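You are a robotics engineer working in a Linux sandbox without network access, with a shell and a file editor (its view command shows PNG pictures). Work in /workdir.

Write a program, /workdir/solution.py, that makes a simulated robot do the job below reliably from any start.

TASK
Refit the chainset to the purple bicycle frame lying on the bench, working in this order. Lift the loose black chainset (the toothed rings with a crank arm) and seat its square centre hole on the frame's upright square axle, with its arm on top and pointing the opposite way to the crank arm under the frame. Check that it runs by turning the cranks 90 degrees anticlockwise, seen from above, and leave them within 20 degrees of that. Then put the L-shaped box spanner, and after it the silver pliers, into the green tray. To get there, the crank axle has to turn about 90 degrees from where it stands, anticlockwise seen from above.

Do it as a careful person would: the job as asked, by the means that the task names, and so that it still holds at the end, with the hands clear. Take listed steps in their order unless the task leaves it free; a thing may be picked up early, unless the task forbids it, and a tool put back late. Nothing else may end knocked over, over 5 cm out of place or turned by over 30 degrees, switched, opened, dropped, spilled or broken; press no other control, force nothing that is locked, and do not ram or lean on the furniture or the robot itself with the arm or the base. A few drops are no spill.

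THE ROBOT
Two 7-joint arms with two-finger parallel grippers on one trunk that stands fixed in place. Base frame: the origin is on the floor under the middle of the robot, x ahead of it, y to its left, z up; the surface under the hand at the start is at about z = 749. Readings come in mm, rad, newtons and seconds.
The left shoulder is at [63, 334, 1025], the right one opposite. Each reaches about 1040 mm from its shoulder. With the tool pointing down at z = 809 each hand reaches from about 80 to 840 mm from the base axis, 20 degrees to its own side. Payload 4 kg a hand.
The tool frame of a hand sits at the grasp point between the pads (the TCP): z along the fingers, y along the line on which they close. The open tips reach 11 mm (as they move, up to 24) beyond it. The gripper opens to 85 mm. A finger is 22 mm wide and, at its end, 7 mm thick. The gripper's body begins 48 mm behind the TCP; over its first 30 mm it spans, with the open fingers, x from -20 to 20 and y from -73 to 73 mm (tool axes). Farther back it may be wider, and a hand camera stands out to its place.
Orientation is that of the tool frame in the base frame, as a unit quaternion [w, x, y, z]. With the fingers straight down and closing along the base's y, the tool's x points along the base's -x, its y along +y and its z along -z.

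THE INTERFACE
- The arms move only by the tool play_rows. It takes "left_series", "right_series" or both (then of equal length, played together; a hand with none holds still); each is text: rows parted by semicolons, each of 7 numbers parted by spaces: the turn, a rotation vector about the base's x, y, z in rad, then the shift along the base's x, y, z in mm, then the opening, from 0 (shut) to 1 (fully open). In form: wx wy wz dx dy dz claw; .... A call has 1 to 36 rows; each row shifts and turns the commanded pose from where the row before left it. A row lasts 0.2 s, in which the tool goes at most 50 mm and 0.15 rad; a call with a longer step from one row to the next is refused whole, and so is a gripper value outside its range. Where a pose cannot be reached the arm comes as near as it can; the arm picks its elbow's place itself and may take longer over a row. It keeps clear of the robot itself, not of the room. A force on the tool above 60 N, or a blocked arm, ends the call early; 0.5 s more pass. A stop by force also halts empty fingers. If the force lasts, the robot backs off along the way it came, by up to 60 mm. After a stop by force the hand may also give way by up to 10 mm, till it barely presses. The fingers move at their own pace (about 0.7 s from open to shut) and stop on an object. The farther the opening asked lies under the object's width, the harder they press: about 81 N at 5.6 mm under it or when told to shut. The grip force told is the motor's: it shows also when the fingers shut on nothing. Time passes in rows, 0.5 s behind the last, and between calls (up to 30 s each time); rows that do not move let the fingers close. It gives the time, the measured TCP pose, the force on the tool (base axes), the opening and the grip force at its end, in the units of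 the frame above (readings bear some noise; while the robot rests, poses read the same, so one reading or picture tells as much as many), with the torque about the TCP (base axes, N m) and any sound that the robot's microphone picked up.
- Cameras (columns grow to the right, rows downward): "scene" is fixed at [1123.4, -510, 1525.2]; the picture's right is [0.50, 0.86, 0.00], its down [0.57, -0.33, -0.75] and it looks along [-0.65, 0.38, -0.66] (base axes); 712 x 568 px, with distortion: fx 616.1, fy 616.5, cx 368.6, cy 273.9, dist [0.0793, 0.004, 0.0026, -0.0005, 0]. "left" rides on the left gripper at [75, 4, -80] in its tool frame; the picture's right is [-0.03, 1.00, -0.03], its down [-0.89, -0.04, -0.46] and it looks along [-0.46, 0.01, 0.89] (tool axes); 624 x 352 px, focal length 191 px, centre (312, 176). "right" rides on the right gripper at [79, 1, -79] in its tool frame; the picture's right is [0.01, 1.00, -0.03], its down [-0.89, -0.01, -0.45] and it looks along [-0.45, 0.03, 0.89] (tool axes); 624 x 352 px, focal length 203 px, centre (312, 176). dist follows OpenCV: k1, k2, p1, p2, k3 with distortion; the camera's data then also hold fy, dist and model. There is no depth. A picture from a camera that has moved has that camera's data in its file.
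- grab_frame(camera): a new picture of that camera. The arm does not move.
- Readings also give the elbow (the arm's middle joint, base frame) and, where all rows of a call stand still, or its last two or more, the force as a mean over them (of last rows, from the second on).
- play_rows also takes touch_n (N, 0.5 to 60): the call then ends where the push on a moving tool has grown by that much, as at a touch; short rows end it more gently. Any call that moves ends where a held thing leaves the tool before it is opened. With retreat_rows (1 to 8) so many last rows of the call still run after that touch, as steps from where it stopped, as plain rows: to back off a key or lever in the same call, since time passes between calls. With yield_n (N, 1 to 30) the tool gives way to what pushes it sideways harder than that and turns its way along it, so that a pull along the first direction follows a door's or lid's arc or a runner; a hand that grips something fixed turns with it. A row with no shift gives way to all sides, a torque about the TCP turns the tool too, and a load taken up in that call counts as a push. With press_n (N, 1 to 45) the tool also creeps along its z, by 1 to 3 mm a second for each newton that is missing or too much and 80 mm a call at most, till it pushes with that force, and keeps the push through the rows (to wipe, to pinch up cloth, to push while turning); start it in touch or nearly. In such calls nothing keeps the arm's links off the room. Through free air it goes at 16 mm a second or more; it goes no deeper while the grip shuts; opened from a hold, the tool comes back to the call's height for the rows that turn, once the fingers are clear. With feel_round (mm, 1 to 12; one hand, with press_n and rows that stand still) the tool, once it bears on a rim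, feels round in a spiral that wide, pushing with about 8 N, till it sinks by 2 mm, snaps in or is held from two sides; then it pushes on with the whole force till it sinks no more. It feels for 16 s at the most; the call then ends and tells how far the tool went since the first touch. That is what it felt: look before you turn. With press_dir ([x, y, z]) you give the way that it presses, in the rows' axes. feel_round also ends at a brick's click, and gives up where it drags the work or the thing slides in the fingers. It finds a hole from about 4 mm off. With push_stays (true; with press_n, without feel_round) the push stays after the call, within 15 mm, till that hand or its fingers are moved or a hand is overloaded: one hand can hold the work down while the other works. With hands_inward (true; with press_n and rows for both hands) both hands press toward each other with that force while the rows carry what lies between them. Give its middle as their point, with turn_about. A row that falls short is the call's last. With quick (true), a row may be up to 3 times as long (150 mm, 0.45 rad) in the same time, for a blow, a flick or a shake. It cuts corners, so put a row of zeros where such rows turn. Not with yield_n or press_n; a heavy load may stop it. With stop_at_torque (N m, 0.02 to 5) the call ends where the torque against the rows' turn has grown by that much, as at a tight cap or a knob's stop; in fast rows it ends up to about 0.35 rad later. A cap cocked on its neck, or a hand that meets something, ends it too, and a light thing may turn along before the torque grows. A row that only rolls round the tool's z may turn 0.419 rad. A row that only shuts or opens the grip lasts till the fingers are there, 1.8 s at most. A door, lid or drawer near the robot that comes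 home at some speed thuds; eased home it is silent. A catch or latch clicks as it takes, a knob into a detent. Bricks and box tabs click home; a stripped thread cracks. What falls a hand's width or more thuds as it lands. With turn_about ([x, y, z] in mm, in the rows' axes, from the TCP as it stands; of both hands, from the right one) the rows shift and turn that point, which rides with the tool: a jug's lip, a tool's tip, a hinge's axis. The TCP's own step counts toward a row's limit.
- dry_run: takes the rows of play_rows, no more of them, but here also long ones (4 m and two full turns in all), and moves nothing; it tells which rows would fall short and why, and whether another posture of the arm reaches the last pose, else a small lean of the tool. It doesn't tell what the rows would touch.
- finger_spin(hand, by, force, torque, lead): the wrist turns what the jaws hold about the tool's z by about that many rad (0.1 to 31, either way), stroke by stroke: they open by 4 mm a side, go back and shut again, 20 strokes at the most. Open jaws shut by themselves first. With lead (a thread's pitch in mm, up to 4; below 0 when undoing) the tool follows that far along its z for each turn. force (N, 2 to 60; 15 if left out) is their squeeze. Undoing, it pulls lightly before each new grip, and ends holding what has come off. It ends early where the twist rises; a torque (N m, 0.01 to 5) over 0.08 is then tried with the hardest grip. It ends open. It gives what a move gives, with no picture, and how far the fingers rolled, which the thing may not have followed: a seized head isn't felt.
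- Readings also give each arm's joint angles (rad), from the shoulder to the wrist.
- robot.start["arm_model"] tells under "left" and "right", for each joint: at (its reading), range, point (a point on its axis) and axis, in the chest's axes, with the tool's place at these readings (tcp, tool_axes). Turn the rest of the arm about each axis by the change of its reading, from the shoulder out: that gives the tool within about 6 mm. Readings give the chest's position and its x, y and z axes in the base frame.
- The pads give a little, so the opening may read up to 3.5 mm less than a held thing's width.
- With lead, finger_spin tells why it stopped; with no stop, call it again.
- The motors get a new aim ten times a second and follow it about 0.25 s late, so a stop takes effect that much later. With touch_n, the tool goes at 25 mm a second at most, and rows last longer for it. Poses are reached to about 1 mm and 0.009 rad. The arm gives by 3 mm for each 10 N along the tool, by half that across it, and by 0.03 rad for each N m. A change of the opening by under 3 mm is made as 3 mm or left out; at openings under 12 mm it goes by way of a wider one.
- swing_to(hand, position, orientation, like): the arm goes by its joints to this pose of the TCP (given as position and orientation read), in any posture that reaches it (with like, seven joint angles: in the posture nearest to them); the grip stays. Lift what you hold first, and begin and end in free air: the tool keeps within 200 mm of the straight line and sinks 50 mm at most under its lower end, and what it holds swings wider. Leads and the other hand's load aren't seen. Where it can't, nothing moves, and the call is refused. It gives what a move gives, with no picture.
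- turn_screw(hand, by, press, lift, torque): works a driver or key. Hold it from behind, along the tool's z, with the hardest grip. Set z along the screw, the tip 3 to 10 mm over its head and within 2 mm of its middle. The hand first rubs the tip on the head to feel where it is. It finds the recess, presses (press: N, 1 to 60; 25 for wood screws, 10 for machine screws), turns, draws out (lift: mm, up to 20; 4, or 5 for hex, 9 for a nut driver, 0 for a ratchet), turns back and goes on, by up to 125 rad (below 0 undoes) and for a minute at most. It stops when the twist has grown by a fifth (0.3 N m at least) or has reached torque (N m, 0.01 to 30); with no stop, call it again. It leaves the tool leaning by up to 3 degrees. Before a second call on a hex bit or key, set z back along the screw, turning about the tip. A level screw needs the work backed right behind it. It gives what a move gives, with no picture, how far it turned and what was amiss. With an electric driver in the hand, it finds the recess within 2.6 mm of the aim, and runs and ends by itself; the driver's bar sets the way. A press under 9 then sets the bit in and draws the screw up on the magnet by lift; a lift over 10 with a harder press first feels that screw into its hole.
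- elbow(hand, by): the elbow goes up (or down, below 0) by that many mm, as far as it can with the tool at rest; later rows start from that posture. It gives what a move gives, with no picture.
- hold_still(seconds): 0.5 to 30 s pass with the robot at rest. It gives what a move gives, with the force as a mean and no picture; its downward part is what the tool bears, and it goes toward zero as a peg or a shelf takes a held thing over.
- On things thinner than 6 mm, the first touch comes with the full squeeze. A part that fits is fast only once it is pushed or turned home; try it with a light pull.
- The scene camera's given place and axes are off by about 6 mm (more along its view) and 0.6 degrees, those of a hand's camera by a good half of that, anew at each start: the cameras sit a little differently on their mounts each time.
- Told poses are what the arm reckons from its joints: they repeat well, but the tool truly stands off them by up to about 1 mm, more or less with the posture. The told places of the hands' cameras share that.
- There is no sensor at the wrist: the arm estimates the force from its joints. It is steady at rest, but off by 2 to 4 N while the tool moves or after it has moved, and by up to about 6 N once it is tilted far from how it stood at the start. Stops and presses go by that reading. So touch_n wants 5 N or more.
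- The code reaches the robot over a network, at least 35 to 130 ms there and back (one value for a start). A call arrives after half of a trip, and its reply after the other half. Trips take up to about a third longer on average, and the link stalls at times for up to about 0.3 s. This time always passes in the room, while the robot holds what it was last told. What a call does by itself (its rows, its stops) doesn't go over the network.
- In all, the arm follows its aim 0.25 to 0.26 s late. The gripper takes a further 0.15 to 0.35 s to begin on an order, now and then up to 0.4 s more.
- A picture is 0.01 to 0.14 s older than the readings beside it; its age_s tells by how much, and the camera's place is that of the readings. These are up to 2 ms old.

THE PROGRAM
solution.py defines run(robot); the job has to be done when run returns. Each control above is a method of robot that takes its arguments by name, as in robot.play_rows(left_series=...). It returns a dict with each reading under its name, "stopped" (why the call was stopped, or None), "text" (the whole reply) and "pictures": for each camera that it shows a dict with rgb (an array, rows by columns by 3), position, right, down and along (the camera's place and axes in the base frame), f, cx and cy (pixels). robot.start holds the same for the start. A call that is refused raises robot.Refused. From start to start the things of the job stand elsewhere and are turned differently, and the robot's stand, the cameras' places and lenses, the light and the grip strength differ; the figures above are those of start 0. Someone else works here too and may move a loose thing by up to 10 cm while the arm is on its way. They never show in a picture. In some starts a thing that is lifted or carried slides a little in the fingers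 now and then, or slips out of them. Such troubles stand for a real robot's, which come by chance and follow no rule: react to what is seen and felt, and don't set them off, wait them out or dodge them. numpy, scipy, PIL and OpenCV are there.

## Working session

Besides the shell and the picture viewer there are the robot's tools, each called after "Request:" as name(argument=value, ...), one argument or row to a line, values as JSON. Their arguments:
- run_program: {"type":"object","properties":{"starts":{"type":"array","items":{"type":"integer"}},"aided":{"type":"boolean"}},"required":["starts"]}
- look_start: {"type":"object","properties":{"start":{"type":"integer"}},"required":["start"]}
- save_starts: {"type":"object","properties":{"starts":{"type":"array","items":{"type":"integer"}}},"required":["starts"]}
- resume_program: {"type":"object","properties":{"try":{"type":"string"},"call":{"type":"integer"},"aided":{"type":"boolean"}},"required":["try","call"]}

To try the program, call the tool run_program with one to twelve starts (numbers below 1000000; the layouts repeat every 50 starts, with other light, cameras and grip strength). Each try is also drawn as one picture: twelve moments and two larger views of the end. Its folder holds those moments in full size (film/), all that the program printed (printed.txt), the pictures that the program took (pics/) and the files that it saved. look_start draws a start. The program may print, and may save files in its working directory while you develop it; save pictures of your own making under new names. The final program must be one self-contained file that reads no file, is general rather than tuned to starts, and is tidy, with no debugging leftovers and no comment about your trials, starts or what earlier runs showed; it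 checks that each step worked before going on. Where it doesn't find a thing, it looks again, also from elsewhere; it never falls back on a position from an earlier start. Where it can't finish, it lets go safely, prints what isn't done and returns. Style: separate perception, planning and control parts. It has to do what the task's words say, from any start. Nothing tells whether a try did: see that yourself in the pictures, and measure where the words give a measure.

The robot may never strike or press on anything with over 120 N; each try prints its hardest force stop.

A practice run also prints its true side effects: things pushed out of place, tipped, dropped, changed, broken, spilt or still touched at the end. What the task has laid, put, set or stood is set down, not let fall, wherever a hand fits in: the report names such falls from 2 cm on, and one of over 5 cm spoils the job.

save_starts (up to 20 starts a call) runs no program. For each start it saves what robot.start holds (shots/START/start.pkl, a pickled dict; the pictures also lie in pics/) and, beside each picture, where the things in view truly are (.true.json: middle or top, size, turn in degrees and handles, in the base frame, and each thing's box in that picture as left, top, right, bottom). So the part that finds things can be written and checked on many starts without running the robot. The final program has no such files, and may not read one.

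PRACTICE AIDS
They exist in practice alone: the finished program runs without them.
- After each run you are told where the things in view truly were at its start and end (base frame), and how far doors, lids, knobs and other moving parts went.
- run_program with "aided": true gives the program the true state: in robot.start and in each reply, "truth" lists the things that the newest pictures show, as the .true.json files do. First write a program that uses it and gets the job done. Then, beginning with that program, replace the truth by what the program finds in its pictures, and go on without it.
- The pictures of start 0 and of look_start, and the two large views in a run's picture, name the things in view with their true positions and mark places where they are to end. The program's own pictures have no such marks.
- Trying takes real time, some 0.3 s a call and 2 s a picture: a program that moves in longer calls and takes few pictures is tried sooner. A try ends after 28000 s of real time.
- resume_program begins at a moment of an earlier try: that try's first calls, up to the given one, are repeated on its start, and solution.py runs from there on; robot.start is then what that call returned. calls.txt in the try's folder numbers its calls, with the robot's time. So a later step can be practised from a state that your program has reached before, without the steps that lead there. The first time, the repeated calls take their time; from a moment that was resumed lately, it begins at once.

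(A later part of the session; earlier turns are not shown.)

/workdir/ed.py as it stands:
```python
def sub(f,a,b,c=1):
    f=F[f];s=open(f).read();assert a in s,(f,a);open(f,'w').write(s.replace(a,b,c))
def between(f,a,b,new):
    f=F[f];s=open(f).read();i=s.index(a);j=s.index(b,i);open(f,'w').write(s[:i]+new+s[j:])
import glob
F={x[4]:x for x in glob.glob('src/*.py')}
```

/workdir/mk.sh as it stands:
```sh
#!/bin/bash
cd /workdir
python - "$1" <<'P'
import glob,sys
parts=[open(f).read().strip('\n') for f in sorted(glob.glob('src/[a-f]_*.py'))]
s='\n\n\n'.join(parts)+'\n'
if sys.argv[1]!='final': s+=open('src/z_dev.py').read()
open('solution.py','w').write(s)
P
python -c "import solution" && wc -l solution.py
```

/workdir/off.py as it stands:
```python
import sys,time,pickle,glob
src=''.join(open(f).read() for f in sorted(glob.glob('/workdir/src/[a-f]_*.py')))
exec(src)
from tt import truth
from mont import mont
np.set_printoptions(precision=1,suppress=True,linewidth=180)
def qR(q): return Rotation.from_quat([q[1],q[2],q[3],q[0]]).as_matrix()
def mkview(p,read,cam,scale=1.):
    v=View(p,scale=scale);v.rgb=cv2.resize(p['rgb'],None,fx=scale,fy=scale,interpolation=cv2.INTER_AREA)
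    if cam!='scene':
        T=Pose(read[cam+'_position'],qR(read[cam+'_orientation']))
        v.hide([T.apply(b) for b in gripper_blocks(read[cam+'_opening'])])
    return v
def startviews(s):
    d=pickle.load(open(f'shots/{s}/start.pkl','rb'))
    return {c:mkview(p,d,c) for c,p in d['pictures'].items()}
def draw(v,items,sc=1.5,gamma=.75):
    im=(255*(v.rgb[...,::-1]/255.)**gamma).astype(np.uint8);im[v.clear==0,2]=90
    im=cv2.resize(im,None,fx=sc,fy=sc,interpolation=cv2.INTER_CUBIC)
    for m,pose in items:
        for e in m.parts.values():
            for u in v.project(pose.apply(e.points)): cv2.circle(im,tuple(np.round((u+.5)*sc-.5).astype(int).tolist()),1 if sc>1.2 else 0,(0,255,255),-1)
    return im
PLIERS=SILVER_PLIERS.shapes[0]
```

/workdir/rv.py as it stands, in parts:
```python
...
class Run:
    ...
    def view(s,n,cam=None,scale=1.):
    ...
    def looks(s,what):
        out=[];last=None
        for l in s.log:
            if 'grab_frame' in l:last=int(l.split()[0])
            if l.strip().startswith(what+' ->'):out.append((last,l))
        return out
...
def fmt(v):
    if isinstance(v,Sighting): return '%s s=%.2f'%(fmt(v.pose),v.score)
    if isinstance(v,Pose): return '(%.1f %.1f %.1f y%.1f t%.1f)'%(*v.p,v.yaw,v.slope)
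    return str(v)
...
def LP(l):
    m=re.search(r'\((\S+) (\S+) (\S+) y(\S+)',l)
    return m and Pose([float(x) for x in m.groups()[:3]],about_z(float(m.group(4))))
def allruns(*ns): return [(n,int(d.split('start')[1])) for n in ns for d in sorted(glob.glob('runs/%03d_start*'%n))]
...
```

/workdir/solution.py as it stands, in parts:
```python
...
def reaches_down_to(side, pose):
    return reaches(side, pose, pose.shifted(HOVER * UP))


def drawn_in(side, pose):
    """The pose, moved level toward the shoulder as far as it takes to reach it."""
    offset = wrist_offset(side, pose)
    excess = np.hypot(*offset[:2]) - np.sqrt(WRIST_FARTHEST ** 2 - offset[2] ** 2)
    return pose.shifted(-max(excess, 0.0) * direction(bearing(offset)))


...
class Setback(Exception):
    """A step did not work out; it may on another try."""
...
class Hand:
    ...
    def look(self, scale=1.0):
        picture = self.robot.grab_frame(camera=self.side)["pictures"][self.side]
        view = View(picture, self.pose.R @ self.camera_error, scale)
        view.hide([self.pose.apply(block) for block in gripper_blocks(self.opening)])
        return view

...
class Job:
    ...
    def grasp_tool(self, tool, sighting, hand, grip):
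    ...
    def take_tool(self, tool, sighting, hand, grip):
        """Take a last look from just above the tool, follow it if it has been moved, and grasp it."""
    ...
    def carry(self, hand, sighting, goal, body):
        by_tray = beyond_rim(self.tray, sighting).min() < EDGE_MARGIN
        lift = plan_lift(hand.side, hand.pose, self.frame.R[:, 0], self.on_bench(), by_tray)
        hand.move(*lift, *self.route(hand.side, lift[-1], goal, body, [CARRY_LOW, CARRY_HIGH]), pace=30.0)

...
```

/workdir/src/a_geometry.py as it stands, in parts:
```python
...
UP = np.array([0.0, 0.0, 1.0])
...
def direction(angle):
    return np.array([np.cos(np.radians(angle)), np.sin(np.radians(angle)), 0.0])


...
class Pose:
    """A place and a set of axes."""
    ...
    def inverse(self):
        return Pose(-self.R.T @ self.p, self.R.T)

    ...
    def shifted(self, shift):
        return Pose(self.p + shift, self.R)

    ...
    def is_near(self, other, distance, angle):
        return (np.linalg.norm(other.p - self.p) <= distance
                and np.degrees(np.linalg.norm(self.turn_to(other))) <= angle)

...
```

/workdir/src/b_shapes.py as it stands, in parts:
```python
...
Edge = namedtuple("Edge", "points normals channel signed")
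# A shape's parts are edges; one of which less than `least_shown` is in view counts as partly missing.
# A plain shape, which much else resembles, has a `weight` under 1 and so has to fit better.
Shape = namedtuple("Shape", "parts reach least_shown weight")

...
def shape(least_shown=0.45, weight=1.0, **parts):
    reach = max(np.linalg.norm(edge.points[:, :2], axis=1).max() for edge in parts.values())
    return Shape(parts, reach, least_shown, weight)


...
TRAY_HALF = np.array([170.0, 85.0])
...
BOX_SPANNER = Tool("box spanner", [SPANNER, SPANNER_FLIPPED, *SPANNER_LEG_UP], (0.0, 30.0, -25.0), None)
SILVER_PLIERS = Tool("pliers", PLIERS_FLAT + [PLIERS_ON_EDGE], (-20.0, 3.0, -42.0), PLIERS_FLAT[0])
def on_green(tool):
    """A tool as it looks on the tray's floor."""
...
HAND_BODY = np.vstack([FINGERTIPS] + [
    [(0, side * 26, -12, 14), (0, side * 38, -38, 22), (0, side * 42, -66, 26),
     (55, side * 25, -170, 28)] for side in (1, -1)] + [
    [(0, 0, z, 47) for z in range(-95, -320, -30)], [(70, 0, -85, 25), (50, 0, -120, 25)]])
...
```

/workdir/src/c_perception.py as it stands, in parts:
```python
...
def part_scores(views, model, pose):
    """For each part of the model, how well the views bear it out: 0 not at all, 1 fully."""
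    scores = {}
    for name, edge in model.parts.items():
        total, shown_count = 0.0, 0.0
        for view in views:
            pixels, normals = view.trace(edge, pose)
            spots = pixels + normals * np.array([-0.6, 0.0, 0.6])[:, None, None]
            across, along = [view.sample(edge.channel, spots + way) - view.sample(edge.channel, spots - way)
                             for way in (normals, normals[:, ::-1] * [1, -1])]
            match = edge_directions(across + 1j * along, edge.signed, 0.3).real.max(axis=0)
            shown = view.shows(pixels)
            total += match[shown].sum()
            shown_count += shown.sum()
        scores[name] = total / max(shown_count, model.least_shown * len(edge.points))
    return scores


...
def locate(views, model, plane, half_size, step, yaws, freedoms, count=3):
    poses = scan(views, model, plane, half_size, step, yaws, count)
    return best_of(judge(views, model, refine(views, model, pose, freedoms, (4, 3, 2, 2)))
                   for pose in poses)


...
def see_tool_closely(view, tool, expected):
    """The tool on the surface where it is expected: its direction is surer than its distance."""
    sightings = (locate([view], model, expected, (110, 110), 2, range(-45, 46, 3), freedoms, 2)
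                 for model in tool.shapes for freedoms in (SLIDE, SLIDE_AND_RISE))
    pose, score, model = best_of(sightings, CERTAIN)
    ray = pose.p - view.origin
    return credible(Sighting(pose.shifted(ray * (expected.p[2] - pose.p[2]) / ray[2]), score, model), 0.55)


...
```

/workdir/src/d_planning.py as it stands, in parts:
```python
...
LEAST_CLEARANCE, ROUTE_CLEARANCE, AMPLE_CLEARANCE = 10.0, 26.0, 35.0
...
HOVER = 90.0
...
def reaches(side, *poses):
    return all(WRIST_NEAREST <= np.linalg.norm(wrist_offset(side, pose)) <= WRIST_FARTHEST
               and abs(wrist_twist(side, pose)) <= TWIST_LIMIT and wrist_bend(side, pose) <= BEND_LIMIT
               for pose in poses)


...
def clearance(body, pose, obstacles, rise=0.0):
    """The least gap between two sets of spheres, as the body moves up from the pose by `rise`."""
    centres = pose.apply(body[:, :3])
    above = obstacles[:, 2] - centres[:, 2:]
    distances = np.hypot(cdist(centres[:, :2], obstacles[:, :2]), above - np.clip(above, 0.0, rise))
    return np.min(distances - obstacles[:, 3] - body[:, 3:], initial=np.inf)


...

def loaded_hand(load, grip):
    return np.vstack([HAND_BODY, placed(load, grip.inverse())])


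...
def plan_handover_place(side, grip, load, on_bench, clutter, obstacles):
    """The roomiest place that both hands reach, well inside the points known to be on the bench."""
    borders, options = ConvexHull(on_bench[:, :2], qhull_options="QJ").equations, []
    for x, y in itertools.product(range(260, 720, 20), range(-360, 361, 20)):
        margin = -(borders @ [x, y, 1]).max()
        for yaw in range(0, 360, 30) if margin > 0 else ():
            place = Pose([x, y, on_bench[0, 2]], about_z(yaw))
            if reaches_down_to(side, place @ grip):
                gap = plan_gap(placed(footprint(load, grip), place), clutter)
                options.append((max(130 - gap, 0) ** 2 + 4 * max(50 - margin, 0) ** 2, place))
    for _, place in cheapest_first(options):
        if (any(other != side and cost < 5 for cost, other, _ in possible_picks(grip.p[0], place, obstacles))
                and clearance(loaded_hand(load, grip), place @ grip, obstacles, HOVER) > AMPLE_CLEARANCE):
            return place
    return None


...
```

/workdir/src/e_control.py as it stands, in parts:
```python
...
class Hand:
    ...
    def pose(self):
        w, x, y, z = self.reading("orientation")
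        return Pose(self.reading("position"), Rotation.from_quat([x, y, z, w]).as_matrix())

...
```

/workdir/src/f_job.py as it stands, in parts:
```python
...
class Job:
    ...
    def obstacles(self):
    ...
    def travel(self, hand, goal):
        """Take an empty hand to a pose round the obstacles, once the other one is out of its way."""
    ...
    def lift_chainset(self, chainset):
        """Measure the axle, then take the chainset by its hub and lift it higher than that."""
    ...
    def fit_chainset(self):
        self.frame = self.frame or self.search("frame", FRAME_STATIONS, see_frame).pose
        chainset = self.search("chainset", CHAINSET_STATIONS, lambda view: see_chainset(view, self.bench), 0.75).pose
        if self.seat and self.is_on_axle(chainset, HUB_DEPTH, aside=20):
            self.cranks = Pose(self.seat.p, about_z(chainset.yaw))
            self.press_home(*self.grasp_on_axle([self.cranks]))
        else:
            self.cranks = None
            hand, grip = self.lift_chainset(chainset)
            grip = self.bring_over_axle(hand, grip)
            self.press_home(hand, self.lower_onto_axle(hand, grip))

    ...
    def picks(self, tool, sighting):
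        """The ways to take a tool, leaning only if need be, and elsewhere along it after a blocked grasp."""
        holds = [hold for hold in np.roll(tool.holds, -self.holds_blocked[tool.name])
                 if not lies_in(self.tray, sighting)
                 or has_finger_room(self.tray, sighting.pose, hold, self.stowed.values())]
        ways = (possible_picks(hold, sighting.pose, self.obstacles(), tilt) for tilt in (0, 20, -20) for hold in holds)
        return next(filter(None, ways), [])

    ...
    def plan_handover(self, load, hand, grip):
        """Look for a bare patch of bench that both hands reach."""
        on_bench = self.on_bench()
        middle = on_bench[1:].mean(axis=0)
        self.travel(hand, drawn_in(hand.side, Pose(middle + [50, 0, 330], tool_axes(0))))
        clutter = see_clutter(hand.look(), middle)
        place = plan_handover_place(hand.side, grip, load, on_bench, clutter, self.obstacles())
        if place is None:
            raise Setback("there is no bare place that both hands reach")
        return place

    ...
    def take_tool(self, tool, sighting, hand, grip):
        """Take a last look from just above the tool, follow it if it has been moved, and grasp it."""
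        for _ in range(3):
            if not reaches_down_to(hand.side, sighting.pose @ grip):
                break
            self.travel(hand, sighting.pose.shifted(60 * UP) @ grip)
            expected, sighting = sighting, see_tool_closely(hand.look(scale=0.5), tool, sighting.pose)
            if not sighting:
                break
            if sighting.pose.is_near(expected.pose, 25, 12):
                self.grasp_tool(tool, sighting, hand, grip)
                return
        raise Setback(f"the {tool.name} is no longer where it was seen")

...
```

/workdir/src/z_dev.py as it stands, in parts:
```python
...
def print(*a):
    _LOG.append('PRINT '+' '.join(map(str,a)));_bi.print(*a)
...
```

```bash
cd /workdir && python3 - <<'E'
from ed import *
sub('b','''# A shape's parts are edges; one of which less than `least_shown` is in view counts as partly missing.
''','''# A shape's parts are edges. Where less than `least_shown` of one is in view, the lack scores as `unseen`.
''')
sub('b','"parts reach least_shown weight"','"parts reach least_shown unseen weight"')
sub('b','Shape(parts, reach, least_shown, weight)','Shape(parts, reach, least_shown, 0.0, weight)')
sub('c','''        scores[name] = total / max(shown_count, model.least_shown * len(edge.points))
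''','''        lack = max(model.least_shown * len(edge.points) - shown_count, 0.0)
        scores[name] = (total + lack * model.unseen) / (shown_count + lack)
''')
sub('c','''    """The tool on the surface where it is expected: its direction is surer than its distance."""
    sightings = (locate([view], model, expected, (110, 110), 2, range(-45, 46, 3), freedoms, 2)
''','''    """The tool on the surface where it is expected; an end of it may be out of the picture."""
    sightings = (locate([view], model._replace(unseen=0.45), expected, (110, 110), 2, range(-45, 46, 3), freedoms, 2)
''')
sub('d','''def loaded_hand(load, grip):''','''def tool_viewpoint(side, above, obstacles):
    """A little ahead of a pose above a tool, if there is room, since the camera looks backward."""
    ahead = above.shifted(22 * direction(above.yaw))
    return ahead if reaches(side, ahead) and clearance(HAND_BODY, ahead, obstacles, HOVER) > ROUTE_CLEARANCE else above


def loaded_hand(load, grip):''')
sub('f','''            self.travel(hand, sighting.pose.shifted(60 * UP) @ grip)
''','''            self.travel(hand, tool_viewpoint(hand.side, sighting.pose.shifted(60 * UP) @ grip, self.obstacles()))
''')
sub('f','for tilt in (0, 20, -20) for hold','for tilt in (0, 15) for hold')
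sub('d','''                options.append((max(130 - gap, 0) ** 2 + 4 * max(50 - margin, 0) ** 2, place))
''','''                if gap > LEAST_CLEARANCE:
                    options.append((max(130 - gap, 0) ** 2 + 4 * max(50 - margin, 0) ** 2, place))
''')
sub('f','''            self.cranks = None
            hand, grip = self.lift_chainset(chainset)''','''            self.cranks = None
            self.found.setdefault("chainset", chainset)
            hand, grip = self.lift_chainset(chainset)''')
sub('f','middle + [50, 0, 330]','middle + [15, 0, 330]')
E
cat > t1.py <<'E'
from rv import *
for n,st in allruns(16,18,24,26,30)[int(sys.argv[1])::2]:
  r=Run(n,st)
  try: args=pickle.load(open(r.dir+'/args.pkl','rb'))
  except Exception: continue
  out=[]
  for c,l in r.looks('see_tool_closely'):
    v=r.view(c,scale=.5);a=[x for x in args if x[0]==c][0];ex=Pose(*a[2][2]);T=BOX_SPANNER if a[2][1]=='box spanner' else SILVER_PLIERS
    tr=LP([x for x in r.looks('see_tray') if x[0]<c and LP(x[1])][-1][1]);g=(np.abs((tr.inverse()@ex).p[:2])<TRAY_HALF).all()
    s=see_tool_closely(v,on_green(T) if g else T,ex);o=LP(l)
    if not s or not o or not s.pose.is_near(o,3,2) or s.score<.66: out.append('  %d %s%s old%s new %s ex %s'%(c,T.name[:3],' tray' if g else '',l[23:-5],fmt(s),fmt(ex)))
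  print(n,st,*out,sep='\n' if out else ' ',flush=True)
E
python3 t1.py 0 > o0 & python3 t1.py 1 > o1; wait; cat o0 o1 | grep -v '^[0-9]* [0-9]*$'
```

```text
16
20
  96 pli old (527.6 -193.2 758.0 y102.1 t0.0) s=0.97  new (528.3 -196.7 758.0 y102.7 t0.0) s=0.93 ex (528.6 -192.7 758.0 y101.9 t0.0)
16
22
  68 box tray old (477.8 139.8 747.6 y-9.9 t0.0) s=0.97  new (474.6 141.5 747.6 y-10.5 t0.0) s=0.93 ex (475.2 143.0 747.6 y-9.8 t0.0)
24
54
  62 box old (363.4 -233.4 755.1 y-93.5 t0.0) s=0.64  new (363.4 -233.4 755.1 y-93.5 t0.0) s=0.64 ex (366.2 -232.5 755.1 y-97.0 t0.0)
24
63
  125 box tray old None  new (317.4 32.7 748.1 y-97.9 t0.0) s=0.84 ex (319.3 24.1 748.1 y-99.3 t0.0)
26
115
  65 box old None  new (309.1 -192.9 745.1 y-91.6 t0.0) s=0.61 ex (312.0 -189.1 745.1 y-92.4 t0.0)
  74 box old None  new (309.1 -193.0 745.1 y-91.9 t0.0) s=0.61 ex (312.2 -189.6 745.1 y-92.5 t0.0)
  83 box old None  new (309.2 -192.9 745.1 y-91.4 t0.0) s=0.62 ex (312.0 -189.4 745.1 y-92.6 t0.0)
  92 box old None  new (309.0 -193.0 745.1 y-91.6 t0.0) s=0.62 ex (312.2 -188.7 745.1 y-92.5 t0.0)
  101 box old None  new (308.9 -196.4 745.1 y-91.3 t0.0) s=0.61 ex (312.1 -189.1 745.1 y-92.7 t0.0)
  110 box old None  new (309.2 -193.3 745.1 y-91.8 t0.0) s=0.62 ex (312.1 -189.4 745.1 y-92.5 t0.0)
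  119 box old None  new (308.7 -195.7 745.1 y-91.4 t0.0) s=0.61 ex (311.6 -189.1 745.1 y-92.5 t0.0)
  128 box old None  new (308.9 -195.8 745.1 y-91.2 t0.0) s=0.62 ex (311.9 -190.8 745.1 y-92.6 t0.0)
  137 box old None  new (309.1 -193.6 745.1 y-91.1 t0.0) s=0.61 ex (312.2 -189.4 745.1 y-92.8 t0.0)
  146 box old None  new (308.9 -195.0 745.1 y-91.5 t0.0) s=0.62 ex (312.7 -188.7 745.1 y-92.8 t0.0)
  155 box old None  new (309.3 -193.0 745.1 y-91.6 t0.0) s=0.62 ex (312.3 -188.9 745.1 y-92.7 t0.0)
  164 box old None  new (308.8 -195.3 745.1 y-91.7 t0.0) s=0.62 ex (312.3 -189.0 745.1 y-92.7 t0.0)
26
128
  79 box tray old (545.4 180.1 752.1 y-178.9 t0.0) s=0.77  new (537.4 180.6 752.1 y-177.3 t0.0) s=0.79 ex (540.3 179.4 752.1 y-176.8 t0.0)
30
115
  84 box old None  new (400.1 -37.6 745.5 y-59.3 t0.0) s=0.64 ex (399.9 -39.3 745.5 y-59.6 t0.0)
  93 box old None  new (401.5 -40.4 745.5 y-59.0 t0.0) s=0.64 ex (402.4 -37.1 745.5 y-59.4 t0.0)
16
17
  55 box old None  new (408.6 -219.0 750.8 y-89.7 t0.0) s=0.64 ex (386.5 -161.4 750.8 y-90.4 t0.0)
16
23
  130 pli old (364.0 -502.8 739.7 y-5.3 t0.0) s=0.95  new (360.8 -502.5 739.7 y-5.1 t0.0) s=0.94 ex (369.1 -500.5 739.7 y-5.4 t0.0)
16
25
  69 box tray old (475.3 413.5 748.0 y85.3 t0.0) s=0.98  new (475.0 409.9 748.0 y84.3 t0.0) s=0.94 ex (474.1 416.4 748.0 y86.1 t0.0)
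18
39
  60 box old None  new (351.0 -319.4 748.0 y-102.0 t0.0) s=0.57 ex (323.7 -272.4 748.0 y-102.0 t0.0)
24
52
  150 box tray old (466.9 296.3 757.2 y-81.3 t0.0) s=0.66  new (467.7 289.6 757.2 y-79.8 t0.0) s=0.69 ex (458.5 299.6 757.2 y-86.6 t0.0)
24
73
  168 box old None  new (346.4 -292.9 739.7 y-103.7 t0.0) s=0.71 ex (342.7 -290.4 739.7 y-103.0 t0.0)
  199 box old None  new (349.8 -293.4 739.7 y-105.3 t0.0) s=0.71 ex (345.7 -291.5 739.7 y-105.1 t0.0)
  208 box old None  new (349.8 -293.4 739.7 y-105.5 t0.0) s=0.71 ex (345.5 -291.3 739.7 y-104.9 t0.0)
26
135
  87 box tray old (414.1 284.5 755.9 y21.5 t0.0) s=0.61  new (455.7 303.1 755.9 y23.0 t0.0) s=0.72 ex (457.2 303.8 755.9 y22.1 t0.0)
30
113
  98 box tray old (328.8 68.7 748.4 y-100.1 t0.0) s=0.79  new (324.0 58.1 748.4 y-98.4 t0.0) s=0.86 ex (327.0 67.6 748.4 y-99.0 t0.0)
```

```bash
cd /workdir && python3 - <<'E'
from ed import *
between('f','    def take_tool(','    def carry(','''    def take_tool(self, tool, sighting, hand, grip):
        """Take a last look from above the tool, follow it if it has been moved, and grasp it."""
        for height in (60, 120, 75):
            if not reaches_down_to(hand.side, sighting.pose @ grip):
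                break
            above = drawn_in(hand.side, sighting.pose.shifted(height * UP) @ grip)
            self.travel(hand, tool_viewpoint(hand.side, above, self.obstacles()))
            seen = see_tool_closely(hand.look(scale=0.5), tool, sighting.pose)
            if seen and seen.pose.is_near(sighting.pose, 25, 12):
                self.grasp_tool(tool, seen, hand, grip)
                return
            sighting = seen or sighting
        raise Setback(f"the {tool.name} is no longer where it was seen")

''')
E
./mk.sh; python3 -m pyflakes solution.py 2>/dev/null | head
```

```text
1651 solution.py
```

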